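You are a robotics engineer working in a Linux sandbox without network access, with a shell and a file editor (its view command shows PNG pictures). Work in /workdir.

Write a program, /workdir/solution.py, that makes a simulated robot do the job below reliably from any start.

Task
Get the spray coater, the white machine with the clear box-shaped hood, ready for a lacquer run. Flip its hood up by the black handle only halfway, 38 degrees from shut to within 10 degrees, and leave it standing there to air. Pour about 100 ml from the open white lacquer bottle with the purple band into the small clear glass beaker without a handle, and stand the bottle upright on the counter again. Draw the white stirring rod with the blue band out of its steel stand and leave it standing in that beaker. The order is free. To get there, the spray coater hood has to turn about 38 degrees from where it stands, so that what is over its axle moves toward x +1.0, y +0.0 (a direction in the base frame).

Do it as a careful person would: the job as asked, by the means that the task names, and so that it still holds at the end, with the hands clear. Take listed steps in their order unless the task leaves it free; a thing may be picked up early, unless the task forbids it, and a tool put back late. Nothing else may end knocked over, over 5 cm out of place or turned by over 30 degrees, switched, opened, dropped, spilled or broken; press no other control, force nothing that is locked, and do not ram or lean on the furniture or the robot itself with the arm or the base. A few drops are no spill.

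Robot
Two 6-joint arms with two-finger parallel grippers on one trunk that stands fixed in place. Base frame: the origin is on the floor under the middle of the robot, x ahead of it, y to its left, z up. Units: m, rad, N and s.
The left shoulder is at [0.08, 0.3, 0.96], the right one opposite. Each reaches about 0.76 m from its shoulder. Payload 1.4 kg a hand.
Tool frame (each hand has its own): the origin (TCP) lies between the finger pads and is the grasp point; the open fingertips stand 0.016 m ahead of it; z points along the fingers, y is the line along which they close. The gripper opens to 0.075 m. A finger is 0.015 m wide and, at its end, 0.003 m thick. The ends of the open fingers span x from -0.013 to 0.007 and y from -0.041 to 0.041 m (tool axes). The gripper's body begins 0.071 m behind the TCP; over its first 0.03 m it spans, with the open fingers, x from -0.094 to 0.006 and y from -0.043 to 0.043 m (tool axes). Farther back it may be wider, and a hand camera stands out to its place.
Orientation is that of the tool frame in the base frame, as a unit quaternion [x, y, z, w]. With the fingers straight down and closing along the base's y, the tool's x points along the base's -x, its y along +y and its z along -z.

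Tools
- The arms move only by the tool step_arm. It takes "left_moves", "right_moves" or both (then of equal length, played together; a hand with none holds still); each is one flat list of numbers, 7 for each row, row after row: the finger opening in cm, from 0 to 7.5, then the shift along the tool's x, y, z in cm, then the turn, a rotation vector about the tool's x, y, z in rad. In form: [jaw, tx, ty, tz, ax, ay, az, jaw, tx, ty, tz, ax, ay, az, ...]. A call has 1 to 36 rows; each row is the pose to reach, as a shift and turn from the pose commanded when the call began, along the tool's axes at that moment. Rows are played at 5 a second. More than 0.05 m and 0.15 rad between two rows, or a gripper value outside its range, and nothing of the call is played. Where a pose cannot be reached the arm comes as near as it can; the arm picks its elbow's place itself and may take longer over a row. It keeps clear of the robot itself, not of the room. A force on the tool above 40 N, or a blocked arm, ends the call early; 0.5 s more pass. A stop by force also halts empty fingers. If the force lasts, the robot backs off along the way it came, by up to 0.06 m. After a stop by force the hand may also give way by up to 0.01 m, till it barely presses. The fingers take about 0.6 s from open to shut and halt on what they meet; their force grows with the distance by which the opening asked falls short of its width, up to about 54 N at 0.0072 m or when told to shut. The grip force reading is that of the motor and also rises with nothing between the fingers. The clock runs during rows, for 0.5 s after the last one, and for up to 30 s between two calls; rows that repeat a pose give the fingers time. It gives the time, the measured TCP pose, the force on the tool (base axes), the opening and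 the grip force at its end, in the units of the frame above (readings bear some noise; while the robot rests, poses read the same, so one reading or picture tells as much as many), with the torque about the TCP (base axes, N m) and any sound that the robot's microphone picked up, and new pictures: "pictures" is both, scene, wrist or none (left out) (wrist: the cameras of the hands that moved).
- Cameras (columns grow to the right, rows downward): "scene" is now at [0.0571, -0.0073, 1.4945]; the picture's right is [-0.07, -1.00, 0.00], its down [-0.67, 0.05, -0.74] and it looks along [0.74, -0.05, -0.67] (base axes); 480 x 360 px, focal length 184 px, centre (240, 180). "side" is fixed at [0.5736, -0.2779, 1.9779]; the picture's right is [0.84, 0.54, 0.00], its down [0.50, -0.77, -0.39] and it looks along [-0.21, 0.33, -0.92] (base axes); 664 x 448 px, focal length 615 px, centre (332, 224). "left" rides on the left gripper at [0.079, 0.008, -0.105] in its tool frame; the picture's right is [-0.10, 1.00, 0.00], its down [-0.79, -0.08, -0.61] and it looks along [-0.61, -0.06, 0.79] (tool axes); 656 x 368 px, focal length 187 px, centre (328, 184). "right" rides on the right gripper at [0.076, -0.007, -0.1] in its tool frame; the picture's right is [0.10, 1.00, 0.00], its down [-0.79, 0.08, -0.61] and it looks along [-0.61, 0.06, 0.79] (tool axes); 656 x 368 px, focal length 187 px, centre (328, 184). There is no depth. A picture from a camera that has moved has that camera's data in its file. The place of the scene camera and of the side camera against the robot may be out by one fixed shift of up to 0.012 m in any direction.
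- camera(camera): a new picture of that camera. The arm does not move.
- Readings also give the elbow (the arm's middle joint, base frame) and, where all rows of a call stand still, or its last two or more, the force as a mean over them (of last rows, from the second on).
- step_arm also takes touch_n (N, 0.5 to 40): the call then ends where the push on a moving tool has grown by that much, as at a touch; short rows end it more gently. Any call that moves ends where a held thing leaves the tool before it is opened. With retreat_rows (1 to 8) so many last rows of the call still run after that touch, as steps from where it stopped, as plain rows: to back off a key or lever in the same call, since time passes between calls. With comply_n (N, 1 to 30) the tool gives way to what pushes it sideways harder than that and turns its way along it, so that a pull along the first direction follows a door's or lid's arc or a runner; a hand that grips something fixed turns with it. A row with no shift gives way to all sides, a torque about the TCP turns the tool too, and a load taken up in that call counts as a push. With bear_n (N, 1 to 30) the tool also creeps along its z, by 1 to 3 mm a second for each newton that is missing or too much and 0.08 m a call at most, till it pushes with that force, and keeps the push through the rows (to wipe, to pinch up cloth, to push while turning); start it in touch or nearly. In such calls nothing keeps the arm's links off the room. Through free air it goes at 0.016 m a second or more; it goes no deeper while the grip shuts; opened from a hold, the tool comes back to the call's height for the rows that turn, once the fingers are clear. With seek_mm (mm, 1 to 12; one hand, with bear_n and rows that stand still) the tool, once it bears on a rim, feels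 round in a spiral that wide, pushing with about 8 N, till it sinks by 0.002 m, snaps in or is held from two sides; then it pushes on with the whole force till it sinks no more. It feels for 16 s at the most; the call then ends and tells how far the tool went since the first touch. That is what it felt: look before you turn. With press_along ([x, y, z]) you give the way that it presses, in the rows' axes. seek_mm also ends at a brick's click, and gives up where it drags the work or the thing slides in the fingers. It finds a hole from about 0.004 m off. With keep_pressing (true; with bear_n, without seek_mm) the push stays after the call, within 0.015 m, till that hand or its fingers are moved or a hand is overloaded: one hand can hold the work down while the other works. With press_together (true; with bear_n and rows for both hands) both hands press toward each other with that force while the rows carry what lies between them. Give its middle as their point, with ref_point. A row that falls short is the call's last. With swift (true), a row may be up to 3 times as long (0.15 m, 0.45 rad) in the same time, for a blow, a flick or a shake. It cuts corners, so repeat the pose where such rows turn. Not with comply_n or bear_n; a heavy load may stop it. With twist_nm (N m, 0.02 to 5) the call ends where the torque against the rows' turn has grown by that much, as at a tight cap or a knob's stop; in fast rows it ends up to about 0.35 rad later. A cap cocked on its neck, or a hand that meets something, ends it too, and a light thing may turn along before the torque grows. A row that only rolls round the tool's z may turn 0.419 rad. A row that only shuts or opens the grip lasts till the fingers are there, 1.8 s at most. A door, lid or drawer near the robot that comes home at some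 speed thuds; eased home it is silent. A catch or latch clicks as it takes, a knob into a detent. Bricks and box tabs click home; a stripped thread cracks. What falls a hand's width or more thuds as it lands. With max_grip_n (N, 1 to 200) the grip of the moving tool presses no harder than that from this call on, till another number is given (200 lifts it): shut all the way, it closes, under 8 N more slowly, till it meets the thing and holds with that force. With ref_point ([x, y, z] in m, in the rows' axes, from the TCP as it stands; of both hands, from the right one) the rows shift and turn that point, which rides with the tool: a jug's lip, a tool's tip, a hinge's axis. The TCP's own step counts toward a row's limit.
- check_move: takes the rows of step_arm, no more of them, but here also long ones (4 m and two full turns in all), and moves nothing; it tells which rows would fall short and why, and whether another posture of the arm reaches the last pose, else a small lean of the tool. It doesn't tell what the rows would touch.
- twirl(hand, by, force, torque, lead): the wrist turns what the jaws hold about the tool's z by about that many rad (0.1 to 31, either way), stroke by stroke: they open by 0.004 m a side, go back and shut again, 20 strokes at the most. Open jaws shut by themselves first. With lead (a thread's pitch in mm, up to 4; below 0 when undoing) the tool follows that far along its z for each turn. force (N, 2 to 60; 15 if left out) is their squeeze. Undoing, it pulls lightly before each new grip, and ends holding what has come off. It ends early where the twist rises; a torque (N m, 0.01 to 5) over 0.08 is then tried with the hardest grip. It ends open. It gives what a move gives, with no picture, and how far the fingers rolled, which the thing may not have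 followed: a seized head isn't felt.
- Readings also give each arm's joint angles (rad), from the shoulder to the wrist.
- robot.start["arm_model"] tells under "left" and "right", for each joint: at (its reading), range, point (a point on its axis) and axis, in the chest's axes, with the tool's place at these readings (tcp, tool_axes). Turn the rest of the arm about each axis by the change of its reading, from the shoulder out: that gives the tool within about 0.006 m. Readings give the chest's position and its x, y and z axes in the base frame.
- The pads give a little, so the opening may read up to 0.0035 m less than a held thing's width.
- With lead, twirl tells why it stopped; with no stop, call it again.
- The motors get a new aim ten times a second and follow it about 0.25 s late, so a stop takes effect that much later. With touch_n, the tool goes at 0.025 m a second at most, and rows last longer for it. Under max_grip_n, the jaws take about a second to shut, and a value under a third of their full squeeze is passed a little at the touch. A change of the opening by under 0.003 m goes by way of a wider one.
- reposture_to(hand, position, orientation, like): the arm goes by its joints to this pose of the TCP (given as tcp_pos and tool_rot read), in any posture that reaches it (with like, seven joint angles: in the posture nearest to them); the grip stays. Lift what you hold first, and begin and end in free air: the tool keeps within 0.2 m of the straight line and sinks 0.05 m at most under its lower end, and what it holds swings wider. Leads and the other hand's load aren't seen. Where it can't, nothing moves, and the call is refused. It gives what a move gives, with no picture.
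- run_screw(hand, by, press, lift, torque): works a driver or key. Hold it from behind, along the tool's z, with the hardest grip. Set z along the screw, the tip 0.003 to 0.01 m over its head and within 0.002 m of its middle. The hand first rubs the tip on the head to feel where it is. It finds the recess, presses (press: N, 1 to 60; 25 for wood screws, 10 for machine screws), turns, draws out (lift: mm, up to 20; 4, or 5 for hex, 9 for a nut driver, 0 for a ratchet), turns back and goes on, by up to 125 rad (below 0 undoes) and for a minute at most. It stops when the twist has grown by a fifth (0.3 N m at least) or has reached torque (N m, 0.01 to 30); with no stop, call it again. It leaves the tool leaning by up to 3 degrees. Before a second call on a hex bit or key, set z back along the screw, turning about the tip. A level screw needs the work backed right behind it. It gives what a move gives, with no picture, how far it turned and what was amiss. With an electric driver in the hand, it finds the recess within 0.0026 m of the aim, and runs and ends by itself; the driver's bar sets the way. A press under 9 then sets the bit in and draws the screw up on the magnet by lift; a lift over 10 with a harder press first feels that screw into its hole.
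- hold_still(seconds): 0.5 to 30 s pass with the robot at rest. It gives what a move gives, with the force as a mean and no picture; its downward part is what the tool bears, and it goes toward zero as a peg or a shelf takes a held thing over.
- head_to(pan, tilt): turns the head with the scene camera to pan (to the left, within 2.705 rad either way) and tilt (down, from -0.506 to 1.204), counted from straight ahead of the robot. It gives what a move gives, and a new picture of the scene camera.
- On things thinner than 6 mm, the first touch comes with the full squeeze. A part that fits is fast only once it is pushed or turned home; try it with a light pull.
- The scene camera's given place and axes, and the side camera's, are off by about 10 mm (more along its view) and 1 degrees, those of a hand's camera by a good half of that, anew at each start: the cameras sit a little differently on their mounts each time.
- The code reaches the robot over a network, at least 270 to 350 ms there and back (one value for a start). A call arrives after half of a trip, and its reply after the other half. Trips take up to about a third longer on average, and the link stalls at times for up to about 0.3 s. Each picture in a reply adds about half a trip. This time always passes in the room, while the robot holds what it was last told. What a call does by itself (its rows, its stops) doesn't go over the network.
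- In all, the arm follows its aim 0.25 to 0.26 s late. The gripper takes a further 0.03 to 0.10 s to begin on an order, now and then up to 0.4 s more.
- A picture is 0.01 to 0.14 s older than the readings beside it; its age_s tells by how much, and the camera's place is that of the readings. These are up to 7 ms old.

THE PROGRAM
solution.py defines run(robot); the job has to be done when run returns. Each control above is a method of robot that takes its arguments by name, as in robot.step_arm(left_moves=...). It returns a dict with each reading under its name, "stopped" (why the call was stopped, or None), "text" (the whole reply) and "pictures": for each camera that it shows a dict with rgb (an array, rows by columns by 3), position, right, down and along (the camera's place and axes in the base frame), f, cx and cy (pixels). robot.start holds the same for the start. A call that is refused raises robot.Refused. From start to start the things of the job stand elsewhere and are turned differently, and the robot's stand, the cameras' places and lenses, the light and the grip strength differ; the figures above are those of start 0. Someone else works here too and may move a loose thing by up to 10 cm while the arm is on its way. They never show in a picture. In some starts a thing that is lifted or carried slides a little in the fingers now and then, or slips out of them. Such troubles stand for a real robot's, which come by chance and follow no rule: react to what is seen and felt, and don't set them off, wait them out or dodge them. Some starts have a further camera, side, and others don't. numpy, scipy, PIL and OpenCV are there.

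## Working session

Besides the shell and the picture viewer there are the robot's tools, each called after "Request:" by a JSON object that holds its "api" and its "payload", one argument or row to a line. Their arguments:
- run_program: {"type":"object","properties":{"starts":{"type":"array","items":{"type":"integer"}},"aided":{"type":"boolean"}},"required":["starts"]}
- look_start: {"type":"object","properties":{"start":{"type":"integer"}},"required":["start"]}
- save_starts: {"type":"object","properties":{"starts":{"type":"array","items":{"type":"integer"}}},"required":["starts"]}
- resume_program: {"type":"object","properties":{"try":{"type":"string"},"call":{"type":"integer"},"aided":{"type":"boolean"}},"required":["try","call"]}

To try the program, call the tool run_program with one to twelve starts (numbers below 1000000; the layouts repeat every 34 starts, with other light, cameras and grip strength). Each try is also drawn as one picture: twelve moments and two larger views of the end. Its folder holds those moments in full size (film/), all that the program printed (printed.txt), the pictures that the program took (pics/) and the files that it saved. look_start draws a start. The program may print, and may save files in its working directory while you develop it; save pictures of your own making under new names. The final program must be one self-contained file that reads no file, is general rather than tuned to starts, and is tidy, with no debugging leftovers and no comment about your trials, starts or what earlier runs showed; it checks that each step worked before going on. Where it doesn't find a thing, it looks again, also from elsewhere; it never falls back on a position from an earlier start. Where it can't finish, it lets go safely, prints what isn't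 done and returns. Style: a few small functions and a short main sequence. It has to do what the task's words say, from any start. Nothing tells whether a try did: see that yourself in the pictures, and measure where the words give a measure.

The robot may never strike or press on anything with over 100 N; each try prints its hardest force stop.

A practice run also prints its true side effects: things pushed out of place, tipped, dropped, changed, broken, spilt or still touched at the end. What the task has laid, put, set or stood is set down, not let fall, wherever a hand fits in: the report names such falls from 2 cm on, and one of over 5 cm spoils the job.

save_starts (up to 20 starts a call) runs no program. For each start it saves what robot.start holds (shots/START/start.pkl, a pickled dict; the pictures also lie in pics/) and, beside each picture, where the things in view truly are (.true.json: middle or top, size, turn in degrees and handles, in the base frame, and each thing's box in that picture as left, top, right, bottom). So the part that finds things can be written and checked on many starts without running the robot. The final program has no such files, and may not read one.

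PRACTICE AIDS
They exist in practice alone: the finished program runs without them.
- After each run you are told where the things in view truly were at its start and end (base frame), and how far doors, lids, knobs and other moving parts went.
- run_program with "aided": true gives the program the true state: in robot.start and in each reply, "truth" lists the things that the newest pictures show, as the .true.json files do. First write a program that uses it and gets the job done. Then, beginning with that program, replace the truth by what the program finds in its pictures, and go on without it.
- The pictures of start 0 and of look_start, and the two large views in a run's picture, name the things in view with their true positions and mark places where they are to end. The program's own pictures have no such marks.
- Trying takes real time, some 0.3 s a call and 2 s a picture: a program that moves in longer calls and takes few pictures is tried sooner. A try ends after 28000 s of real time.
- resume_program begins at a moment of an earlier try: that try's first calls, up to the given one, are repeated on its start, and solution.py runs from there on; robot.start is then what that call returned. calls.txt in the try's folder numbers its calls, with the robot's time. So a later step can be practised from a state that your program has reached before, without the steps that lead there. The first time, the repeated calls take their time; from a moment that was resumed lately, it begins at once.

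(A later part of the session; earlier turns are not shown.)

```bash
cd /workdir; sed -n 1,420p solution.py
```

```text
"""Gets the spray coater ready: hood half open, 100 ml of lacquer in the beaker, the rod standing in it.

Things are found by fitting models of their edges to the pictures, first from the head and then from the hand.
Each step is planned for the most room, checked, and tried again after a new look where it went wrong.
"""
import re
from contextlib import suppress
from functools import partial
from itertools import product

import cv2
import numpy as np
from scipy.spatial.transform import Rotation

X, Y, Z = np.eye(3)
COUNTER, OPEN = 0.9, 0.075
HOOD_ANGLE = 38
HOOD_WEIGHT, HOOD_DRAG = 4, 6  # N at the handle
STIFFNESS = np.array([80, 80, 80, 10, 10, 10])  # N m / rad
LEVEL = 0.0315  # of 100 ml in the beaker

BOTTLE_R, BOTTLE_H, NECK_R = 0.036, 0.188, 0.0135
BEAKER_R, BEAKER_H = 0.034, 0.095
ROD_R, ROD_L, STAND_H = 0.004, 0.2, 0.075
HANDLE, HINGE = np.array([0, 0, 0.198]), np.array([0.317, 0, 0.268])


def unit(a):
    return a / np.maximum(np.linalg.norm(a, axis=-1, keepdims=True), 1e-9)


def rot(vector):
    return Rotation.from_rotvec(vector).as_matrix()


def rotvec(matrix):
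    return Rotation.from_matrix(matrix).as_rotvec()


def turn(axis, degrees):
    return rot(np.radians(degrees) * axis)


def heading(azimuth):
    return turn(Z, azimuth) @ X


def tool(azimuth, pitch, roll=0):
    """Orientation of a hand that points to azimuth, pitched down; roll 0 has its camera below."""
    return turn(Z, azimuth) @ turn(Y, 90 + pitch) @ turn(Z, roll)


def between(poses, step, angle):
    """The poses after the first, filled in so that no step is longer than this (m, rad)."""
    filled = []
    for (p, R), (q, S) in zip(poses, poses[1:]):
        w = rotvec(R.T @ S)
        n = int(max(np.linalg.norm(q - p) / step, np.linalg.norm(w) / angle)) + 1
        filled += [(p + (q - p) * k / n, R @ rot(w * k / n)) for k in range(1, n + 1)]
    return filled


# Colours as weights on the logarithm of red, green and blue.
DARK, RED, BLUE, PURPLE = (-1 / 3, -1 / 3, -1 / 3), (1, -1, 0), (-1, 0, 1), (0.4, -1, 0.6)


class View:
    """One picture with its camera. Its measures take strokes: rows of points in the room."""

    def __init__(self, picture):
        self.rgb, self.f = picture["rgb"], picture["f"]
        self.centre = np.array([picture["cx"], picture["cy"]]) - 0.5
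        self.p = np.array(picture["position"], float)
        self.R = rot(rotvec(np.c_[picture["right"], picture["down"], picture["along"]]))
        self.channels = {}

    def project(self, points):
        d = (points - self.p) @ self.R
        return self.centre + self.f * d[..., :2] / np.maximum(d[..., 2:], 1e-3)

    def sample(self, colour, pixels):
        if colour not in self.channels:
            self.channels[colour] = np.log(self.rgb + np.float32(15)) @ np.float32(colour)
        return cv2.remap(self.channels[colour], np.float32(pixels), None, cv2.INTER_LINEAR, borderValue=np.nan)

    def across(self, colour, stroke, offsets):
        """The colour at these distances (pixels) to the left of a stroke."""
        pixels = self.project(stroke)
        left = unit(np.gradient(pixels, axis=-2))[..., ::-1] * (1, -1)
        return [self.sample(colour, pixels + offset * left) for offset in offsets]

    def edge(self, colour, stroke, scale):
        """From -1 to 1 at each point: how much more of the colour lies left of the stroke than right."""
        left, right = self.across(colour, stroke, (1.1, -1.1))
        return np.nan_to_num(np.tanh((left - right) / scale))

    def ridge(self, colour, stroke, scale, width=1.5):
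        """From 0 to 1 at each point: how much more of the colour lies on the stroke than on both sides."""
        left, middle, right = self.across(colour, stroke, (width, 0, -width))
        return np.nan_to_num(np.tanh(np.maximum(middle - np.maximum(left, right), 0) / scale))

    def level(self, doubt=4):
        """Turns the camera so that the picture's straight lines run along the room's axes, and returns the turn.
        About y it seeks only so many degrees, as a tilted hood offers a second answer there."""
        grey = cv2.createCLAHE(2.0, (4, 4)).apply(cv2.cvtColor(self.rgb, cv2.COLOR_RGB2GRAY))
        ends = cv2.createLineSegmentDetector().detect(grey)[0].reshape(-1, 2, 2)
        length = np.linalg.norm(ends[:, 0] - ends[:, 1], axis=1)
        ends, length = ends[length > 15], length[length > 15]
        rays = np.dstack([(ends - self.centre) / self.f, np.ones((len(ends), 2))]) @ self.R.T
        planes = unit(np.cross(rays[:, 0], rays[:, 1]))
        turns = rot(np.radians(grid((8, doubt, 8), (1, 1, 1))))
        misfit = np.abs(planes @ turns.transpose(0, 2, 1)).min(-1)
        Q = turns[(np.exp(-(misfit / 0.015) ** 2) @ length).argmax()]
        for width in (0.02, 0.015, 0.01, 0.01, 0.008, 0.008):
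            normals = planes @ Q.T
            axes = np.eye(3)[np.abs(normals).argmin(1)]
            misfit, J = (normals * axes).sum(1), np.cross(normals, axes)
            weighted = J.T * length * np.exp(-(misfit / width) ** 2)
            Q = rot(-np.linalg.solve(weighted @ J + np.eye(3), weighted @ misfit)) @ Q
        self.R = Q @ self.R
        return Q


def grid(spans, steps):
    axes = [step * np.arange(-round(span / step), round(span / step) + 1) for span, step in zip(spans, steps)]
    return np.stack(np.meshgrid(*axes), -1).reshape(-1, len(axes))


def search(score, guess, spans, step):
    """The best score within spans of the guess, and its place: a grid, then its best peaks refined."""
    steps = np.ones(len(spans)) * step
    places = guess + grid(spans, steps)
    scores = np.concatenate([score(part) for part in np.array_split(places, len(places) // 3000 + 1)])
    around, peaks = grid(2 * steps * (np.array(spans) > 0), steps), []
    for _ in range(4):
        best = places[scores.argmax()]
        scores[(np.abs(places - best) < 2.5 * steps).all(1)] = -np.inf
        for size in (0.5, 0.25, 0.25, 0.12, 0.06):
            fine = score(best + size * around)
            best = best + size * around[fine.argmax()]
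        peaks.append((fine.max(), best))
    return max(peaks, key=lambda peak: peak[0])


def line(start, end, n):
    return np.linspace(start, end, n + 2, axis=-2)[..., 1:-1, :]


def sides(corners, n):
    corners = np.array(corners) / 1000
    return [line(a, b, n) for a, b in zip(corners, np.roll(corners, -1, 0))]


def panel_box(x, left, right, low, high, n):
    return sides([(x, left, low), (x, right, low), (x, right, high), (x, left, high)], n)


def button(y):
    a = np.linspace(0, 2 * np.pi, 10, endpoint=False)
    return np.c_[np.full(10, 17.7), y - 9.5 * np.cos(a), 46.8 + 9.5 * np.sin(a)] / 1000


def around(view, places, height, radius, angle, n, axis=Z):
    """A stroke on round things standing at places. Each of height, radius and angle is a number or
    (from, to); angle 0 faces the camera, -1 and 1 are the left and right outline."""
    height, radius, angle = (np.linspace(*np.broadcast_to(v, 2), n)[:, None] for v in (height, radius, angle))
    axis = np.asarray(axis)[..., None, :]
    right = np.cross(axis, view.p - places[:, None])
    angle = angle * np.arccos(np.minimum(radius / np.linalg.norm(right, axis=-1, keepdims=True), 0.5))
    right = unit(right)
    return places[:, None] + height * axis + radius * (np.cos(angle) * np.cross(right, axis) + np.sin(angle) * right)


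def outline(view, places, height, radius, n, axis=Z):
    """Both sides of round things, each with the thing on its left."""
    return [around(view, places, height, radius, side, n, axis)[:, ::side] for side in (1, -1)]


def either_way(edge):
    """For an outline that may be lighter or darker than what lies behind it."""
    return np.abs(edge.reshape(len(edge), -1, 3).mean(-1)).repeat(3, 1)


def mean(parts):
    return np.concatenate(parts, -1).mean(-1)


def both(a, b):
    return np.sqrt(np.maximum(a, 0) * np.maximum(b, 0))


def coater_score(view, places):
    """Display, name strip, switch, buttons and blue bed. The coater's place is under the shut hood's handle."""
    at = places[:, None]
    dark = panel_box(22, -1.6, -107.8, 31.6, 61.6, 8) + panel_box(22, 158, -158, 73.6, 84.7, 12)[::2]
    red = panel_box(18, 143, 121.7, 31.5, 63.3, 3) + [button(34), button(84)[::-1]]
    blue = sides([(64.5, 89, 92), (64.5, -89, 92), (202, -89, 92), (202, 89, 92)], 6)
    return mean([view.edge(colour, at + stroke, scale) for colour, strokes, scale in
                 ((DARK, dark, 1.5), (RED, red, 0.7), (BLUE, blue, 0.5)) for stroke in strokes])


def hood_score(view, coater, angles):
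    """The black handle: two stems, and a bar that ends at them."""
    width = 0.009 * view.f / np.linalg.norm(coater + HANDLE - view.p)

    def dark(start, end, n):
        stroke = (HANDLE - HINGE + line(start, end, n)) @ rot(np.radians(-angles) * Y)
        return view.ridge(DARK, coater + HINGE + stroke, 0.5, width)

    stems = [dark((0.012, y, 0), (0.03, y, 0), 3) for y in (-0.05, 0.05)]
    beyond = [dark(0.058 * side, 0.09 * side, 5) for side in (Y, -Y)]
    return mean([dark(-0.045 * Y, 0.045 * Y, 12), *stems]) - mean(beyond)


def band(ring):
    return [ring(0.1045, BOTTLE_R, (-0.85, 0.85), 10), ring(0.117, BOTTLE_R, (0.85, -0.85), 10)]


def bottle_score(view, places):
    """From above: the outline, the band, the plain shoulder, the collar and the dark mouth."""
    ring = partial(around, view, places)
    body = outline(view, places, (0.012, 0.128), BOTTLE_R, 9) + [ring(0.001, 0.0335, (-0.8, 0.8), 6)]
    body += outline(view, places, (0.143, 0.164), (0.0315, 0.0165), 3)
    plain = [ring(0.126, BOTTLE_R, (-0.7, 0.7), 5), ring(0.15, 0.026, (-0.6, 0.6), 5),
             ring((0.122, 0.158), (BOTTLE_R, 0.021), 0, 5)]
    collar, mouth = ring(0.1716, 0.0148, (-1, 1), 12), ring(BOTTLE_H, 0.0114, (-2, 1.7), 12)
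    return mean([either_way(view.edge(DARK, s, 0.25)) for s in body] + [view.edge(PURPLE, s, 0.2) for s in band(ring)]
                + [0.5 - np.abs(view.edge(DARK, s, 0.25)) for s in plain]
                + [view.ridge(DARK, collar, 0.3), view.ridge(PURPLE, collar, 0.1), view.edge(DARK, mouth, 0.6)])


def near_bottle_score(view, places):
    """From close by: both outlines, the dark collar over a plain shoulder, and the band if it is on this side."""
    ring = partial(around, view, places)
    body = outline(view, places, (0.045, 0.128), BOTTLE_R, 9)
    shoulder = outline(view, places, (0.143, 0.164), (0.0315, 0.0165), 6)
    flanks = [mean([either_way(view.edge(DARK, s, 0.15)) for s in flank]) for flank in zip(body, shoulder)]
    collar = mean([view.ridge(DARK, ring(0.1716, 0.0148, (-0.9, 0.9), 12), 0.6, 3)])
    plain = [ring(0.126, BOTTLE_R, (-0.7, 0.7), 6), ring(0.15, 0.026, (-0.7, 0.7), 6)]
    rough = mean([np.abs(view.edge(DARK, s, 0.15)) for s in plain])
    return both(both(*flanks), collar * (1 - rough)) + 0.15 * mean([view.edge(PURPLE, s, 0.2) for s in band(ring)])


def held_bottle_score(view, places, axis):
    """In the tool's frame: the outline below the fingers, the band, if only a sliver, and the foot or the collar."""
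    ring = partial(around, view, places, axis=axis)
    pinch = places - (places * axis).sum(1, keepdims=True) * axis
    body = mean([either_way(view.edge(DARK, s, 0.2)) for s in outline(view, pinch, (-0.065, 0), BOTTLE_R, 12, axis)])
    low, high = (view.edge(PURPLE, ring(height, BOTTLE_R, (-0.85, 0.85), 18), 0.2) for height in (0.1045, 0.117))
    stripe = np.sort(both(low, -high))
    foot = mean([either_way(view.edge(DARK, ring(0.001, 0.0335, (-0.8, 0.8), 15), 0.2))])
    collar = mean([view.ridge(DARK, ring(0.1716, 0.0148, (-0.9, 0.9), 12), 0.6, 3)])
    return (body + (mean([stripe]) + mean([stripe[:, -2:]])) / 2 + np.maximum(foot, collar)) / 3


def beaker_base(view, places, scale):
    """The ring in the beaker's bottom, or the lacquer that covers it."""
    width = max(1.5, 0.0045 * view.f / np.linalg.norm(places[0] - view.p))
    ring = view.ridge(DARK, around(view, places, 0.001, 0.0235, (-2, 2), 32), scale, width)
    lacquer = outline(view, places, (0.004, 0.02), 0.033, 5) + [around(view, places, 0.003, 0.033, (-0.9, 0.9), 16)]
    return np.maximum(mean([ring]), mean([view.edge(PURPLE, s, 0.15) for s in lacquer]))


def beaker_score(view, places):
    """From above, the rim shows as a dark ring, and the full measure of lacquer as a purple patch."""
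    ring = partial(around, view, places)
    rim = view.ridge(DARK, ring(0.0945, 0.0344, (-2, 2), 32), 0.2)
    patch = outline(view, places, (0.004, LEVEL), 0.033, 6)
    patch += [ring(0.004, 0.033, (-0.9, 0.9), 14), ring(LEVEL, 0.033, (1.1, 2.9), 14)]
    filled = mean([view.edge(PURPLE, s, 0.08) for s in patch]) - 0.18
    return np.maximum(both(mean([rim]), beaker_base(view, places, 0.2)), filled)


def near_beaker_score(view, places):
    """From close by, the walls show."""
    walls = [mean([np.abs(view.edge(DARK, s, 0.15))]) for s in outline(view, places, (0.005, 0.065), 0.0343, 12)]
    return both(np.minimum(*walls), beaker_base(view, places, 0.1))


def lacquer_level(view, place):
    """How high the purple reaches on the beaker's far wall. Dark spots, such as a finger, count neither way."""
    heights = np.arange(-0.006, 0.08, 0.0005)
    wall = view.project(around(view, place + heights[:, None] * Z, 0, 0.0325, (1.2, 2.8), 32))
    counter = view.project(around(view, place[None], 0, 0.045, (-1.2, 1.2), 24))
    if np.isnan(view.sample(DARK, counter)).all():
        return 0
    purple, blue, red, dark = (view.sample(colour, wall) - np.nanmedian(view.sample(colour, counter))
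                               for colour in (PURPLE, (0, -1, 1), RED, DARK))
    wet = (purple > 0.06) & (blue > 0.06) & (red > -0.08)
    filled = np.cumsum(np.where(wet, 0.65, np.where(dark > 0.6, -0.05, -0.5)).mean(1))
    return max(heights[filled.argmax()], 0) if filled.max() > 2 else 0


def rod_score(view, places, axis=Z):
    """The rod whose lower end is at places."""
    ring = partial(around, view, places, axis=axis)
    blue = outline(view, places, (0.179, 0.192), ROD_R, 6, axis)
    blue += [ring(0.177, ROD_R, (-0.4, 0.4), 4), ring(0.194, ROD_R, (0.4, -0.4), 4)]
    shaft = outline(view, places, (0.075, 0.165), ROD_R, 6, axis)
    return mean([view.edge(BLUE, s, 0.5) for s in blue] + [either_way(view.edge(DARK, s, 0.25)) for s in shaft])


def stand_score(view, places):
    """The steel stand with the rod in it."""
    tube = outline(view, places, (0.015, 0.065), 0.01, 8)
    foot = around(view, places, 0.005, 0.028, (-1.4, 1.4), 16)
    stand = mean([view.edge(DARK, s, 0.4) for s in tube] + [view.edge(BLUE, foot, 0.15)])
    return both(stand, rod_score(view, places + 0.008 * Z))


def near_stand_score(view, places):
    """From close by, the tube's mouth shows and the stand's foot does not."""
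    tube = [either_way(view.edge(DARK, s, 0.2)) for s in outline(view, places, (0.035, 0.07), 0.01, 9)]
    mouth = view.ridge(DARK, around(view, places, STAND_H, 0.0055, (-1, 1), 8), 0.3, 2.5)
    return both(both(mean(tube), mean([mouth])), rod_score(view, places + 0.008 * Z))


def leaning_rod_score(view, beaker, fits):
    """The rod in the beaker. A fit is its top from the beaker's place, and how far to the left it is low down."""
    axis = unit(fits[:, :3] - 0.04 * Z - fits[:, 3:] * Y)
    return rod_score(view, beaker + fits[:, :3] - ROD_L * axis, axis)


# For each thing its model and the least score that counts as seeing it.
FROM_ABOVE = {"bottle": (bottle_score, 0.32), "beaker": (beaker_score, 0.34), "rod": (stand_score, 0.36)}
FROM_CLOSE = {"bottle": (near_bottle_score, 0.45), "beaker": (near_beaker_score, 0.45), "rod": (near_stand_score, 0.45)}

FINGER = np.array([(-42.4, 37.5, -32.7), (-8.8, 37.5, 16.3), (3.2, 37.5, 16.2), (4, 40, 16.4),
                   (6.9, 43.1, -14.4), (8, 50.7, -35.7)]) / 1000


def finger_score(view, shifts):
    """The outline of the open fingers, in the tool's frame."""
    return mean([-side * view.edge(DARK, line(a, b, n) * (1, side, 1) - shifts[:, None], 1.2)
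                 for side in (1, -1) for a, b, n in zip(FINGER, FINGER[1:], (14, 3, 2, 9, 8))])


# Balls (x, y, z, radius) that fill half of a hand, and (height, radius) that fill a carried thing.
FINGER_BALLS = np.array([(-3, 2, 10, 7), (-8, 4, -8, 12), (-4, 7, -35, 13), (-30, 7, -35, 13), (-8, 12, -62, 16),
                         (-44, 12, -60, 16), (-80, 12, -64, 16)]) / 1000
BODY_BALLS = np.array([(-18, 22, -93, 26), (-70, 22, -93, 26), (-44, 0, -125, 34), (-44, 0, -170, 40),
                       (-44, 0, -215, 50), (82, 0, -110, 22), (35, 0, -125, 15)]) / 1000
LOAD_BALLS = {"bottle": np.array([(25, 42), (55, 37), (85, 37), (120, 37), (155, 24), (178, 16)]) / 1000,
              "rod": np.c_[np.linspace(0, ROD_L, 11), np.full(11, 0.008)]}


# Boxes from the coater's place: the counter, the coater, its neighbours, and the clutter in front of those.
FIXED_BOXES = [((-0.2, -2, -1), (1, 2, 0)), ((0.012, -0.168, 0), (0.33, 0.168, 0.09)),
               ((0.04, 0.2, 0), (1, 2, 0.25)), ((0.1, -2, 0), (1, -0.17, 0.27)),
               ((-0.12, 0.36, 0), (1, 2, 0.05)), ((-0.15, 0.45, 0), (1, 2, 0.15)), ((-0.09, -2, 0), (1, -0.315, 0.03))]
HOOD_BOXES = [((0.032, -0.162, 0.09), (0.32, 0.162, 0.27)), ((-0.005, -0.055, 0.193), (0.035, 0.055, 0.203))]
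# The loose things as posts (radius, height).
POSTS = {"bottle": [(BOTTLE_R, 0.15), (0.017, BOTTLE_H)], "beaker": [(BEAKER_R + 0.003, BEAKER_H)],
         "stand": [(0.028, 0.008), (0.01, STAND_H)], "rod": [(0.005, ROD_L + 0.01)]}


class Grip:
    """How a long thing sits in a hand: its lower end in the tool's frame, and the hand's pitch when it is upright."""

    def __init__(self, name, height, pitch, jaw):
        self.name, self.pitch, self.jaw = name, pitch, jaw
        self.foot = -height * self.axis

    @property
    def axis(self):
        return Z @ tool(0, self.pitch)

    def pose(self, foot, azimuth, lean=np.eye(3)):
        """The hand's pose that puts the thing's lower end there."""
        R = lean @ tool(azimuth, self.pitch)
        return foot - R @ self.foot, R


def backed(pose, distance):
    return pose[0] - distance * pose[1][:, 2], pose[1]


def box(points, low, high):
    outside = np.maximum(np.array(low) - points, points - np.array(high))
    return np.linalg.norm(np.maximum(outside, 0), axis=-1) + np.minimum(outside.max(-1), 0)


def post(points, radius, height):
    return box(np.stack([np.hypot(points[..., 0], points[..., 1]), points[..., 2]], -1), (-1, -1), (radius, height))


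def distances(places, hood, points):
    """From points to the trunk, the counter, the machines and the loose things."""
    at = points - places["coater"]
    on_hood = (at - HINGE) @ turn(Y, hood) + HINGE
    found = {"fixed": np.min([post(points, 0.07, 1.6)] + [box(at, *corners) for corners in FIXED_BOXES], 0),
             "hood": np.min([box(on_hood, *corners) for corners in HOOD_BOXES], 0)}
    for name, posts in POSTS.items():
        if name in places:
            found[name] = np.min([post(points - places[name], *size) for size in posts], 0)
    return found


class Arm:
    """An arm's joints. The methods take many poses at once."""

    def __init__(self, start, side):
        model = start["arm_model"][side]
        free = np.ptp(model["range"], axis=1) > 0
        self.at, self.span, self.points, self.axes = (np.array(model[key])[free]
                                                      for key in ("at", "range", "point", "axis"))
        self.chest, self.tcp, self.tool = start["chest position"], model["tcp"], np.transpose(model["tool_axes"])

    def forward(self, q):
        """Position, orientation and how both change with each joint."""
        M, t, pivots, hinges = np.tile(np.eye(3), (len(q), 1, 1)), self.chest, [], []
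        for point, axis, angle in zip(self.points, self.axes, (q - self.at).T):
            pivots.append(M @ point + t)
            hinges.append(M @ axis)
            M = M @ rot(angle[:, None] * axis)
            t = pivots[-1] - M @ point
        p, hinges = M @ self.tcp + t, np.stack(hinges, 1)
        return p, M @ self.tool, np.concatenate([np.cross(hinges, p[:, None] - np.stack(pivots, 1)), 0.2 * hinges], -1)

    def solve(self, p, R):
```

```bash
cd /workdir; ls runs/035_start46769; cat runs/035_start46769/pics/118_left.json; echo; ls runs/035_start46769/film; cat dev/mont.py; for f in runs/035_start46769/*.txt; do echo == $f; head -c 1500 $f; done
```

```text
calls.txt
film
film.png
pics
printed.txt
solution.py
{"position": [0.195, 0.0783, 1.0795], "right": [0.3161, 0.9475, 0.0483], "down": [0.0548, -0.069, 0.9961], "along": [0.9471, -0.3122, -0.0738], "f": 187.4, "cx": 328.0, "cy": 184.0, "age_s": 0.037}
00_0s.png
01_12s.png
02_29s.png
03_55s.png
04_70s.png
05_86s.png
06_106s.png
07_126s.png
08_149s.png
09_181s.png
10_214s.png
11_235s.png
import pickle,sys,cv2,numpy as np
def load(s): return pickle.load(open(f'/workdir/shots/{s}/start.pkl','rb'))
def mont(ims,cols):
    h=max(i.shape[0] for i in ims); w=max(i.shape[1] for i in ims)
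    rows=(len(ims)+cols-1)//cols
    M=np.zeros((rows*h,cols*w,3),np.uint8)
    for k,i in enumerate(ims):
        r,c=divmod(k,cols); M[r*h:r*h+i.shape[0],c*w:c*w+i.shape[1]]=i
    return M
def save(n,im): cv2.imwrite(n,im[...,::-1])
def rd(p): return cv2.imread(p)[...,::-1]
def runmont(run,names,cols=3,out='/tmp/a.png',flip=True,scale=1):
    ims=[]
    for n in names:
        im=rd(f'/workdir/runs/{run}/pics/{n}.png')
        if flip and ('left' in n or 'right' in n): im=im[::-1,::-1]
        im=np.ascontiguousarray(cv2.resize(im,None,fx=scale,fy=scale,interpolation=cv2.INTER_CUBIC))
        cv2.putText(im,n,(4,14),0,0.5,(255,255,0),1); ims.append(im)
    save(out,mont(ims,cols))
def proj(c,P):
    d=np.asarray(P,float)-c['position']; z=d@c['along']
    return np.stack([c['cx']+c['f']*(d@c['right'])/z,c['cy']+c['f']*(d@c['down'])/z],-1)
def circle(c,r,n=48):
    a=np.linspace(0,2*np.pi,n+1); return np.array(c)+r*np.c_[np.cos(a),np.sin(a),0*a]
def poly(im,uv,s,col=(0,255,0),off=0.0):
    cv2.polylines(im,[np.round(((uv+off)*s-0.5)*16).astype(np.int32)],False,col,1,cv2.LINE_AA,4)
def up(im,s): return np.ascontiguousarray(cv2.resize(im,None,fx=s,fy=s,interpolation=cv2.INTER_CUBIC))
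def loadlog(run): return pickle.load(open(f'/workdir/runs/{run}/log.pkl','rb'))
== runs/035_start46769/calls.txt
1 1.5 s step_arm
2 3.2 s step_arm
3 4.6 s head_to
4 7.8 s step_arm
5 10.2 s step_arm
6 11.6 s head_to
7 14.6 s head_to
8 21.4 s step_arm
9 22.4 s step_arm
10 25.3 s step_arm
11 26.3 s step_arm
12 28.7 s step_arm
13 31.1 s step_arm
14 37.8 s step_arm
15 43.6 s step_arm
16 49.0 s step_arm
17 50.6 s step_arm
18 54.9 s step_arm
19 59.2 s step_arm
20 60.5 s head_to
21 63.6 s head_to
22 69.9 s step_arm
23 70.9 s step_arm
24 75.4 s step_arm
25 76.4 s step_arm
26 80.6 s step_arm
27 82.2 s step_arm
28 84.0 s step_arm
29 85.6 s step_arm
30 86.6 s step_arm
31 95.1 s step_arm
32 96.4 s step_arm
33 98.8 s step_arm
34 100.6 s step_arm
35 102.2 s step_arm
36 103.2 s step_arm
37 106.2 s step_arm
38 107.2 s step_arm
39 108.7 s step_arm
40 109.8 s step_arm
41 111.5 s step_arm
42 112.5 s step_arm
43 114.2 s step_arm
44 115.2 s step_arm
45 116.7 s step_arm
46 117.8 s step_arm
47 119.2 s step_arm
48 120.2 s step_arm
49 122.1 s step_arm
50 123.1 s step_arm
51 124.8 s step_arm
52 125.8 s step_arm
53 127.5 s step_arm
54 128.5 s step_arm
55 129.9 s step_arm
56 131.4 s step_arm
57 132.8 s step_arm
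58 133.8 s step_arm
59 135.1 s step_arm
60 136.6 s step_arm
61 137.9 s step_arm
62 138.9 s step_arm
63 140.4 s step_arm
64 141.9 s step_arm
65 143.3 s step_arm
66 144.8 s step_arm
67 145.8 s step_arm
68 147.3 s step_arm
69 149.4 s step_arm
70 151.0 s step_arm
71 152.4 s step_arm
72 154.5 s step_arm
73 161.9 s step_arm
74 162.9 s step_arm
75 164.4 s step_arm
76 165.4 s step_arm
77 168.0 s step_arm
78 169.0 s == runs/035_start46769/printed.txt
```

```bash
cd /workdir; sed -n 420,1048p solution.py
```

```text
    def solve(self, p, R):
        """The joint angles, and the room (m) left to their ends and to a stretched elbow: below zero out of reach."""
        q = np.tile(self.at, (len(p), 1))
        for _ in range(20):
            at, S, J = self.forward(q)
            error = np.c_[p - at, 0.2 * rotvec(R @ S.swapaxes(1, 2))]
            step = np.linalg.solve(J @ J.swapaxes(1, 2) + 1e-4 * np.eye(6), J @ error[..., None])[..., 0]
            q = np.clip(q + step / np.maximum(1, np.abs(step).max(1, keepdims=True) / 0.4), *self.span.T)
        elbow = 0.066 * np.maximum(q[:, 2] - 0.25, 0) ** 2
        room = np.c_[0.15 * (q - self.span[:, 0]), 0.15 * (self.span[:, 1] - q), elbow]
        return q, room.min(1) - 3 * np.linalg.norm(error, axis=1)

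    def strain(self, p, R, forces):
        """The aims under which the soft joints stand at these poses and push with these forces (N)."""
        q = self.solve(p, R)[0]
        torques = (self.forward(q)[2][..., :3] * forces[:, None]).sum(-1)
        return self.forward(q + torques / STIFFNESS)[:2]


def best(options, margins, purpose=None):
    """The option that keeps farthest from things and from the joints' ends, over the fewest poses."""
    rated = [(margins(*option), option) for option in options]
    room, option = min(rated, key=lambda pair: (np.exp(-pair[0] / 0.006) + 0.001).sum())
    if purpose and room.min() < 0:
        raise Trouble(f"there is no room to {purpose}")
    return option


class Trouble(Exception):
    """A step did not go as planned."""


class Blocked(Trouble):
    """The arm could not follow its aim."""


class Hand:
    """One arm. It is given poses in the room; its camera tells how its readings differ from those."""

    def __init__(self, bench, side):
        self.bench, self.robot, self.side = bench, bench.robot, side
        self.arm, self.sign = Arm(self.robot.start, side), 1 if side == "left" else -1
        self.shift, self.twist, self.doubt = np.zeros(3), np.eye(3), 8
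        self.jaw, self.grip = OPEN, None
        self.read(self.robot.start)
        self.aim = self.p, self.R
        view = View(self.robot.start["pictures"][side])
        view.p, view.R = self.R.T @ (view.p - self.p), self.R.T @ view.R
        self.camera = view.p + search(partial(finger_score, view), np.zeros(3), [0.02] * 3, 0.002)[1], view.R

    def read(self, reply):
        self.p = np.array(reply[f"{self.side}_tcp_pos"])
        self.R = Rotation.from_quat(reply[f"{self.side}_tool_rot"]).as_matrix()
        self.opening, self.joints = reply[f"{self.side}_opening"], reply[f"{self.side}_joint angles"]

    @property
    def pose(self):
        return self.p + self.shift, self.twist @ self.R

    @property
    def lag(self):
        """How far the soft arm is commanded beyond where it is."""
        return self.aim[0] - self.p, self.aim[1] @ self.R.T

    def by_rows(self, aims, **options):
        p, R = self.aim
        rows = [float(v) for q, S in aims for v in (100 * self.jaw, *100 * (q - p) @ R, *rotvec(R.T @ S))]
        return self.send(self.robot.step_arm, **{f"{self.side}_moves": rows}, **options)

    def by_joints(self, aim):
        return self.send(self.robot.reposture_to, hand=self.side, position=aim[0].tolist(), like=self.joints,
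                         orientation=Rotation.from_matrix(aim[1]).as_quat().tolist())

    def send(self, control, **arguments):
        try:
            reply = control(**arguments)
        except self.robot.Refused as refusal:
            raise Trouble(f"a move was refused: {refusal}") from None
        self.read(reply)
        return reply

    def advance(self, aims, **options):
        """Sends the first of these aims, and returns those with the reply.
        An arm that sags far under its load goes by its joints, as rows would end as if it were blocked."""
        if self.grip and self.lag[0][2] - self.shift[2] > 0.05:
            with suppress(Trouble):
                return aims[:1], self.by_joints(aims[0])
        return aims[:36], self.by_rows(aims[:36], **options)

    def play(self, aims, **options):
        """Goes through these aims, and keeps track of the last one that the arm has taken."""
        while aims:
            lag = self.lag
            part, reply = self.advance(aims, **options)
            aims, short = aims[len(part):], re.search(r"as far as the arm can: rows? (\d+)", reply["text"])
            self.aim = (self.p, self.R) if reply["stopped"] else part[int(short[1]) - 1 if short else -1]
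            if self.grip and self.opening < self.grip.jaw / 2:
                grip, self.grip = self.grip, None
                self.let_go(min(grip.jaw + 0.02, OPEN))
                raise Trouble(f"the {grip.name} slipped out of the fingers")
            if reply["stopped"]:
                reply = self.handle_stop(reply["stopped"], part[-1], *lag)
            elif short:
                raise Trouble(f"the {self.side} arm fell short")
        return reply

    def handle_stop(self, why, goal, lag, sag):
        """A stop puts the aim at the hand, and a loaded arm then sinks: it is given a known aim again.
        Where only the load's sag was taken for a block, the move goes on."""
        if self.grip:
            sagged = "blocked;" in why and np.linalg.norm(goal[0] - lag - self.p) < 0.06
            aim = goal if sagged else (self.p + lag, sag @ self.R)
            reply, self.aim = self.by_joints(aim), aim
            if sagged:
                return reply
        raise (Blocked if "blocked" in why else Trouble)(f"a move was {why}")

    def move(self, *way, pace=0.02, loose=False):
        """Through these poses at pace (m a row). Unless loose, the arm's present lag is made up for."""
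        lag, sag = (np.zeros(3), np.eye(3)) if loose else self.lag
        aims = [(p - self.shift + lag, sag @ self.twist.T @ R) for p, R in way]
        self.play(between([self.aim] + aims, pace, 3.3 * pace))

    def nudge(self, start, end):
        """Moves the aim by the small step between these poses, which the joints follow more evenly than a move."""
        self.play([(self.aim[0] + end[0] - start[0], end[1] @ start[1].T @ self.aim[1])])

    def set_jaw(self, jaw, force=200):
        self.jaw = jaw
        self.play([self.aim] * 3, max_grip_n=force)

    def margins(self, way, grip=None, jaw=None, skip=()):
        """For each pose, the room (m) that is left to things or, counted alike, to the joints' ends."""
        p, R = map(np.array, zip(*way))
        half = np.r_[FINGER_BALLS + (0, (grip.jaw if jaw is None else jaw) / 2, 0, 0), BODY_BALLS]
        balls = np.r_[half, half * (1, -1, 1, 1)]
        if grip:
            shape, skip = LOAD_BALLS[grip.name], (*skip, grip.name)
            balls = np.r_[balls, np.c_[grip.foot + shape[:, :1] * grip.axis, shape[:, 1]]]
        points = p[:, None] + balls[:, :3] @ R.transpose(0, 2, 1)
        found = distances(self.bench.places, self.bench.hood, points)
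        gaps = np.min([d - balls[:, 3] for name, d in found.items() if name not in skip], (0, 2))
        return np.minimum(gaps, self.arm.solve(p - self.shift, self.twist.T @ R)[1])

    def travel(self, goal):
        """To the goal: straight, or drawn back and raised where things are in the way."""
        def margins(*way):
            return self.margins(between([self.pose, *way], 0.02, 0.15), self.grip, self.jaw) + allowance

        allowance = np.maximum(0.005 - self.margins([self.pose], self.grip, self.jaw), 0)
        ways = [[goal]]
        for x, z in product((1, 0.42, 0.36, 0.3), (0, 1.1, 1.17, 1.25)):
            via = [(np.array([min(p[0], x), p[1], max(p[2], z)]), R) for p, R in (self.pose, goal)]
            ways += [[*through, goal] for through in (via, via[:1], via[1:])]
        self.move(*best(ways, margins, "move"), pace=0.02 if self.grip else 0.04, loose=not self.grip)

    def park(self):
        """Out of the head's view of the counter."""
        x, pitch = (0.34, self.grip.pitch) if self.grip else (0.25, 45)
        goal = np.array([x, 0.41 * self.sign, 1.08]), tool(0, pitch)
        if np.linalg.norm(self.pose[0] - goal[0]) > 0.05:
            self.travel(goal)
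            self.shift = np.zeros(3)
            if not self.grip and np.linalg.norm(self.lag[0]) > 0.012:
                self.aim = self.p, self.R

    def picture(self):
        """A picture at rest, with its camera in the tool's frame."""
        pictures = self.play([self.aim], pictures="wrist")["pictures"]
        view = View((pictures or self.robot.camera(camera=self.side)["pictures"])[self.side])
        view.p, view.R = self.camera
        return view

    def look(self, settle=True):
        """A picture with its camera in the room. To settle is to correct the hand's pose by it."""
        view = self.picture()
        if self.grip and self.grip.name == "bottle":
            self.check_grip(view)
        if settle:
            view.R = self.pose[1] @ self.camera[1]
            self.twist, self.doubt = view.level(self.doubt) @ self.twist, 4
        p, R = self.pose
        view.p, view.R = p + R @ self.camera[0], R @ self.camera[1]
        if settle:
            self.shift = self.shift + self.bench.register(view)
        return view

    def check_grip(self, view):
        """Follows the bottle where it slides down between the fingers, shifts along them or turns."""
        def placed(fits):
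            turns = rot(-10 * fits[:, 2:] * Y)
            feet = grip.foot - fits[:, :1] * grip.axis + fits[:, 1:2] * Z
            return (turns @ feet[..., None])[..., 0], turns @ grip.axis

        def likeness(fits):
            return held_bottle_score(view, *placed(fits)) - 2 * np.linalg.norm(fits, axis=1)

        grip = self.grip
        score, fit = search(likeness, np.array([0.018, 0, 0]), (0.03, 0.016, 0.02), 0.002)
        if score > 0.25:
            grip.foot, grip.pitch = placed(fit[None])[0][0], grip.pitch + np.degrees(10 * fit[2])

    def let_go(self, jaw, away=0.075):
        """Takes the strain off the arm, opens and draws back."""
        p, R = self.pose
        with suppress(Trouble):
            self.move((p, R), pace=0.01, loose=True)
        self.grip = None
        self.set_jaw(jaw)
        self.move(backed((p, R), 0.01), backed((p, R), away), pace=0.012, loose=True)


class Bench:
    """The robot's hands, and where it has seen the things."""

    def __init__(self, robot):
        self.robot, self.places, self.hood, self.level = robot, {}, 0, 0
        self.tried, self.undone = set(), {}
        self.hands = [Hand(self, side) for side in ("left", "right")]

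    @property
    def free_hands(self):
        return [hand for hand in self.hands if not hand.grip]

    def head_views(self):
        for pan, tilt in ((0, 0.8), (0.35, 0.9), (-0.35, 0.9)):
            view = View(self.robot.head_to(pan=pan, tilt=tilt)["pictures"]["scene"])
            view.level()
            yield view

    def find_coater(self):
        for view in self.head_views():
            _, place = search(partial(coater_score, view), np.array([0.65, 0, COUNTER]), (0.2, 0.45, 0), 0.005)
            score, place = search(partial(coater_score, view), place, (0.04, 0.02, 0.04), 0.004)
            if score > 0.4:
                self.places["coater"] = np.r_[place[:2], COUNTER]
                return
        raise Trouble("the spray coater could not be found")

    def register(self, view):
        """Shifts the view's camera so that it sees the coater at its place, and returns the shift."""
        score, place = search(partial(coater_score, view), self.places["coater"], [0.045] * 3, 0.003)
        shift = (self.places["coater"] - place) * (score > 0.3)
        view.p = view.p + shift
        return shift

    def views(self):
        for view in self.head_views():
            self.register(view)
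            yield view
        for hand in self.hands:
            if not hand.grip:
                hand.travel((np.array([0.3, 0.15 * hand.sign, 1.16]), tool(-15 * hand.sign, 50)))
            view = hand.look()
            hand.park()
            yield view

    def believes(self, name, place, strength):
        """A faint match counts only where the thing was expected."""
        expected = name in self.places and np.linalg.norm(place - self.places[name]) < 0.012
        return strength > (0.75 if expected else 1)

    def spot(self, view, names):
        """Seeks these things all over the counter and returns those that it saw."""
        seen = set()
        if "hood" in names:
            score, (angle,) = search(partial(hood_score, view, self.places["coater"]), np.array([38.0]), [42], 0.25)
            if score > 0.5:
                self.hood = angle
                seen.add("hood")
        for name in names & set(FROM_ABOVE):
            model, least = FROM_ABOVE[name]
            middle = self.places["coater"] * (1, 0, 1) - 0.08 * X
            score, place = search(partial(model, view), middle, (0.13, 0.45, 0), 0.004)
            if self.believes(name, place, score / least):
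                self.places[name] = place
                seen.add(name)
        if "rod" in seen:
            self.places["stand"] = self.places["rod"]
        return seen

    def find(self, name, view, spans=(0.11, 0.11, 0.018), sights=FROM_CLOSE):
        """Corrects a thing's place by a hand's view."""
        (model, least), expected = sights[name], self.places[name]
        score, place = search(partial(model, view), expected, spans, 0.003)
        if not self.believes(name, place, score / least):
            raise Trouble(f"the {name} is no longer where it was")
        self.places[name] = place
        if np.linalg.norm((place - expected)[:2]) > 0.035:
            raise Trouble(f"the {name} has been moved")

    def survey(self, *needed):
        """Looks for all things, with the hands out of the way, and from elsewhere too for the needed ones."""
        for hand in self.hands:
            hand.park()
        missing = {"hood", *FROM_ABOVE} - {hand.grip.name for hand in self.hands if hand.grip}
        for view in self.views():
            missing -= self.spot(view, missing)
            if not missing & set(needed):
                return
        raise Trouble(f"the {' and the '.join(missing & set(needed))} could not be found")

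    def handle(self, angle):
        return self.places["coater"] + HINGE + turn(Y, angle) @ (HANDLE - HINGE)


def unfold(bench):
    """Lifts the hands from beside the counter and looks over it."""
    for hand in bench.hands:
        hand.move((np.array([0.26, hand.p[1], 1.0]), tool(0, 85)), pace=0.04, loose=True)
    bench.find_coater()
    bench.survey()


def hood_pose(hand, angle, shut, raised, roll):
    """A hand on the near half of the handle. Its azimuth and pitch change with the angle, so as to stay in reach."""
    azimuth, pitch = shut + np.subtract(raised, shut) * angle / HOOD_ANGLE
    return hand.bench.handle(angle) + 0.018 * hand.sign * Y, turn(Y, pitch) @ tool(azimuth * hand.sign, 0, roll)


def hood_margins(hand, *posture):
    way = [hood_pose(hand, angle, *posture) for angle in np.linspace(hand.bench.hood, HOOD_ANGLE + 2, 5)]
    return hand.margins([backed(way[0], distance) for distance in (0.11, 0.07, 0.03)] + way, jaw=0.035, skip=["hood"])


def swing_hood(hand, *posture):
    """Turns the hood in strokes. Each ends with the hand just bearing it, and the readings then tell its angle."""
    bench, hinge = hand.bench, hand.bench.places["coater"] + HINGE

    def bearing():
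        x, _, z = hand.pose[0] - hinge
        return np.degrees(np.arctan2(z, -x))

    def aims(angles, push):
        p, R = map(np.array, zip(*[hood_pose(hand, angle, *posture) for angle in angles]))
        return list(zip(*hand.arm.strain(p - hand.shift, hand.twist.T @ R, push * unit(np.cross(Y, p - hinge)))))

    hand.shift = hood_pose(hand, bench.hood, *posture)[0] - hand.p
    zero, drag = bearing() - bench.hood, HOOD_DRAG
    for _ in range(7):
        stroke = np.clip(HOOD_ANGLE + 1 - bench.hood, -13.5, 13.5)
        angles = bench.hood + stroke * np.array([0, 0.25, 0.5, 0.75, 1, 1, 1, 1])
        way = aims(angles, HOOD_WEIGHT + np.sign(stroke) * drag) + aims(angles[-1:], HOOD_WEIGHT)
        with suppress(Blocked):  # the soft arm may fall far behind its aim; the next stroke goes on from there
            hand.play(between([hand.aim] + way, 0.012, 0.04))
        bench.hood = bearing() - zero
        if abs(HOOD_ANGLE - bench.hood) < 3 or hand.opening < 0.005:
            return
        drag += 1.5 * (np.sign(stroke) * (angles[-1] - bench.hood) > 2)


def raise_hood(bench):
    """raise the hood halfway"""
    bench.survey("hood")
    if abs(bench.hood - HOOD_ANGLE) < 5:
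        return
    if bottle_in_the_way(bench):
        pour_lacquer(bench)
    shut, raised = product((0, 12), (0, 12, 24)), product((-25, -12), (-10, -18))
    hand, *posture = best(product(bench.free_hands, shut, raised, (90, -90)), hood_margins, "reach the handle")
    hand.jaw, grasp = 0.035, hood_pose(hand, bench.hood, *posture)
    hand.travel(backed(grasp, 0.11))
    for distance in (0.055, 0.004):
        hand.look()
        hand.move(backed(grasp, distance), pace=0.012)
    try:
        hand.set_jaw(0, force=35)
        if not 0.005 < hand.opening < 0.02:
            raise Trouble("the fingers missed the handle")
        swing_hood(hand, *posture)
    finally:
        hand.set_jaw(0.032)
        p, R = hand.pose
        away = unit(R[:, 2] * (-1, -1, 0)) + 0.15 * Z
        hand.move((p + 0.004 * Z, R), (p + 0.004 * Z + 0.08 * away, R), pace=0.007, loose=True)
    bench.survey("hood")
    if abs(bench.hood - HOOD_ANGLE) > 5:
        raise Trouble(f"the hood stands at {bench.hood:.0f} degrees")


def pour_pose(bench, grip, tilt, azimuth, side):
    """The bottle tips sideways from the hand, clear above the beaker's rim, and its lip comes down over the beaker."""
    toward, tilts = azimuth + 82 * side, (0, 30, 45, 58, 72, 88)
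    along = np.interp(tilt, tilts, (-0.1, -0.06, -0.03, -0.012, -0.003, -0.003))
    above = np.interp(tilt, tilts, (0.2, 0.18, 0.15, 0.09, 0.071, 0.065))
    lip = bench.places["beaker"] + along * heading(toward) + (BEAKER_H + above) * Z
    lean = turn(heading(toward + 90), tilt)
    return grip.pose(lip - lean @ (BOTTLE_H * Z + NECK_R * heading(toward)), azimuth, lean)


def reach_margins(hand, grip, place, azimuth, rise=0.06):
    """For the way in to a standing thing, and up with it."""
    grasp = grip.pose(place, azimuth)
    way = [backed(grasp, d) for d in (0.13, 0.09, 0.05, 0.02, 0)] + [grip.pose(place + rise * Z, azimuth)]
    liking = 0.005 if (grip.name, hand, azimuth) in hand.bench.tried else 1
    return np.r_[hand.margins(way, jaw=OPEN, skip=[grip.name]), liking]


def take(hand, grip, azimuth, jaw, stops, lift=0.0):
    """Closes in on a standing thing, looking at it from each stop, and grips it."""
    def grasp():
        return grip.pose(hand.bench.places[grip.name] + lift * Z, azimuth)

    hand.bench.tried.add((grip.name, hand, azimuth))
    hand.jaw = jaw
    hand.travel(backed(grasp(), stops[0]))
    for stop in (*stops[1:], 0):
        hand.bench.find(grip.name, hand.look())
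        hand.move(backed(grasp(), stop), pace=0.012)
    hand.set_jaw(0)
    if abs(hand.opening - grip.jaw) > 0.006:
        hand.let_go(jaw)
        raise Trouble(f"the fingers missed the {grip.name}")
    hand.grip = grip


def pour_margins(hand, grip, *posture):
    return hand.margins([pour_pose(hand.bench, grip, tilt, *posture) for tilt in (0, 30, 45, 58, 75, 90)], grip)


def pour_posture(hand, grip, purpose=None):
    return best(product([hand], [grip], range(-72, 73, 8), (1, -1)), pour_margins, purpose)[2:]


def pour(bench, hand):
    """Tips the bottle a little at a time while the hand's camera watches the lacquer rise."""
    def pose(tilt):
        return pour_pose(bench, hand.grip, tilt, *posture)

    posture, tilt, rise = pour_posture(hand, hand.grip, "pour"), 0, 0
    hand.travel(pose(0))
    try:
        for tilt in (0, 30, 45, 58):
            hand.move(pose(tilt))
        view = hand.look()
        bench.find("beaker", view)
        bench.level = lacquer_level(view, bench.places["beaker"])
        while bench.level + rise / 2 < LEVEL - 0.0005:
            step = 2.2 if not bench.level else 0.8 * (rise < 0.0018)
            tilt += step
            if tilt > 100:
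                raise Trouble("the bottle is empty")
            if not bench.level or np.linalg.norm((pose(tilt)[0] - hand.pose[0])[:2]) > 0.009:
                hand.move(pose(tilt), pace=0.012)
            elif step:
                hand.nudge(pose(tilt - step), pose(tilt))
            view = hand.look(settle=False)
            if not lacquer_level(view, bench.places["beaker"]):  # lacquer bends the light that shows its bottom
                bench.find("beaker", view, (0.009, 0.009, 0))
            rise = lacquer_level(view, bench.places["beaker"]) - bench.level
            if rise < -0.008:
                raise Trouble("the lacquer in the beaker is no longer seen")
            bench.level += rise
    finally:
        for back in (65, 45, 30, 0):
            if back < tilt and hand.grip:
                hand.move(pose(back), pace=0.03)


def clear_of_hood(bench, place):
    """The nearest place where the rising hood passes a bottle."""
    x, y, _ = place - bench.places["coater"]
    return place - max(x + 0.065, 0) * (abs(y) < 0.21 and bench.hood < 25) * X


def bottle_in_the_way(bench):
    place = bench.places.get("bottle")
    return place is not None and (place - clear_of_hood(bench, place))[0] > 0.015


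def put_bottle(bench, hand, azimuth):
    """Stands the bottle where it stood, or as near to it as there is room."""
    def has_room(place):
        for_bottle = hand.margins([grip.pose(place + 0.03 * Z, azimuth)], grip)
        return min(*for_bottle, *reach_margins(hand, grip, place, azimuth)) > 0

    grip = hand.grip
    places = [clear_of_hood(bench, bench.places["bottle"] + aside * Y) for aside in (0, -0.05, 0.05, -0.1, 0.1)]
    place = bench.places["bottle"] = next(filter(has_room, places), places[0])
    hand.travel(grip.pose(place + 0.04 * Z, azimuth))
    hand.look(settle=False)
    for height in (0.025, 0.012):
        hand.move(grip.pose(place + height * Z, azimuth), pace=0.01)
    hand.move(grip.pose(place - 0.004 * Z, azimuth), pace=0.006, loose=True)
    hand.let_go(OPEN)


def pour_lacquer(bench):
    """pour 100 ml of lacquer into the beaker and stand the bottle upright again"""
    bench.survey("bottle", "beaker")
    if bench.level > LEVEL - 0.005:
        return

    def reaching(hand, grip, azimuth):
        return reach_margins(hand, grip, bench.places["bottle"], azimuth)

    def margins(hand, grip, azimuth):
        liking = 0.1 if grip is grips[0] else 0.008
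        return np.r_[reaching(hand, grip, azimuth), pour_margins(hand, grip, *pour_posture(hand, grip)), liking]

    grips = Grip("bottle", 0.08, 20, 2 * BOTTLE_R), Grip("bottle", 0.105, 9, 2 * BOTTLE_R)
    plans = [best(product([hand], [grip], range(-70, 71, 10)), reaching) for hand in bench.free_hands for grip in grips]
    hand, grip, azimuth = best(plans, margins, "take the bottle and pour")
    take(hand, grip, azimuth, OPEN, (0.13, 0.06))
    errors = hand.shift, hand.twist
    try:
        for _ in range(2):
            hand.move(grip.pose(bench.places["bottle"] + 0.055 * Z, azimuth), pace=0.012)
        hand.look(settle=False)
        persist(pour, bench, hand)
    finally:
        if hand.grip:
            hand.shift, hand.twist = errors
            persist(put_bottle, bench, hand, azimuth)
    bench.survey("bottle")


def dip_rod(bench, hand):
    """Looks at the beaker, lowers the rod into it with a lean toward the hand, and lets go."""
    grip = hand.grip

    def dipping(azimuth, lean):
        way = (0, 0.135), (0.0002, 0.08), (0.0007, 0.025), (0.0008, 0.002)
        return [grip.pose(bench.places["beaker"] + along * lean * heading(azimuth) + height * Z, azimuth,
                          turn(heading(azimuth + 90), -lean)) for along, height in way]

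    def watching(azimuth, back, height):
        return grip.pose(bench.places["beaker"] - back * heading(azimuth) + height * Z, azimuth)

    def margins(azimuth, lean, *lookout):
        room = np.r_[hand.margins([watching(azimuth, *lookout)], grip),
                     hand.margins(dipping(azimuth, lean), jaw=0.03, skip=["rod"])]
        return room - 0.0005 * (lean - 12) - 0.1 * (lookout[1] - 0.035)

    options = [(azimuth, lean, *lookout) for azimuth, lean, lookout in
               product(range(-60, 61, 15), (12, 22), ((0.13, 0.035), (0.16, 0.05), (0.22, 0.11)))]
    azimuth, lean, *lookout = best(options, margins, "put the rod into the beaker")
    hand.travel(watching(azimuth, *lookout))
    bench.find("beaker", hand.look(), sights=FROM_ABOVE)
    hand.travel(dipping(azimuth, lean)[0])
    for pose in dipping(azimuth, lean):
        hand.move(pose, pace=0.012)
    hand.let_go(0.03, away=0.11)
    bench.places["rod"] = bench.places["beaker"] - 0.075 * heading(azimuth)


def lay_rod(bench, hand):
    """Lowers the leaning rod onto a free part of the counter, where it turns in the fingers till it lies flat."""
    def laying(x, y, azimuth):
        return [(bench.places["coater"] + (x, y, height), tool(azimuth, pitch))
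                for height, pitch in ((0.17, 50), (0.13, 60), (0.075, 60), (0.022, 68))]

    flat = Grip("rod", 0.14, 68 - 90, 2 * ROD_R)
    options = product((-0.11, -0.09), np.arange(-0.3, 0.4, 0.04), range(-60, 61, 15))
    way = laying(*best(options, lambda *option: hand.margins(laying(*option), flat), "lay the rod down"))
    hand.travel(way[0])
    for pose in (*way, way[-1]):
        hand.move(pose, pace=0.008)
    hand.let_go(0.03)


def check_rod(bench, hand):
    """Looks for the rod in the beaker, if need be also from a little to the side."""
    p, R = hand.pose
    for aside in (0, 0.05 * hand.sign):
        hand.travel((p + aside * Y, R))
        score, _ = search(partial(leaning_rod_score, hand.look(), bench.places["beaker"]),
                          np.array([-0.03, 0, 0.18, 0]), (0.06, 0.09, 0.021, 0.025), (0.012, 0.003, 0.003, 0.005))
        if score > 0.5:
            return
    raise Trouble("the rod is not seen in the beaker")


def stand_rod(bench):
    """stand the stirring rod in the beaker"""
    def margins(hand, azimuth):
        return reach_margins(hand, grip, bench.places["rod"], azimuth, 0.11)

    bench.survey("rod", "beaker")
    grip = Grip("rod", 0.14, 38, 2 * ROD_R)
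    hand, azimuth = best(product(bench.free_hands, range(-60, 61, 15)), margins, "reach the rod")
    take(hand, grip, azimuth, 0.045, (0.13, 0.07), 0.008)
    foot = hand.pose[0] + hand.pose[1] @ grip.foot
    for height in (0.02, 0.05, 0.1):
        hand.move(grip.pose(foot + height * Z, azimuth), pace=0.01)
    del bench.places["rod"]
    if pour_lacquer in bench.undone:  # the rod may have stood in its way
        attempt(pour_lacquer, bench)
    try:
        persist(dip_rod, bench, hand)
    finally:
        if hand.grip:
            persist(lay_rod, bench, hand)
    check_rod(bench, hand)


def persist(step, bench, *others):
    """Tries a step up to four times while the hands hold what they held, with a new look in between."""
    free_hands = bench.free_hands
    for _ in range(3):
        try:
            return step(bench, *others)
        except Trouble as trouble:
            if bench.free_hands != free_hands:
                raise
            print(f"Trying again, as {trouble}.")
            bench.survey()
    return step(bench, *others)


def attempt(step, bench):
    try:
        persist(step, bench)
        bench.undone.pop(step, None)
    except Trouble as trouble:
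        bench.undone[step] = trouble


def run(robot):
    bench = Bench(robot)
    try:
        unfold(bench)
    except Trouble as trouble:
        print(f"Nothing is done, as {trouble}.")
        return
    for step in (raise_hood, pour_lacquer, stand_rod, raise_hood):
        attempt(step, bench)
    for step, trouble in bench.undone.items():
        print(f"Not done: {step.__doc__}, as {trouble}.")
```

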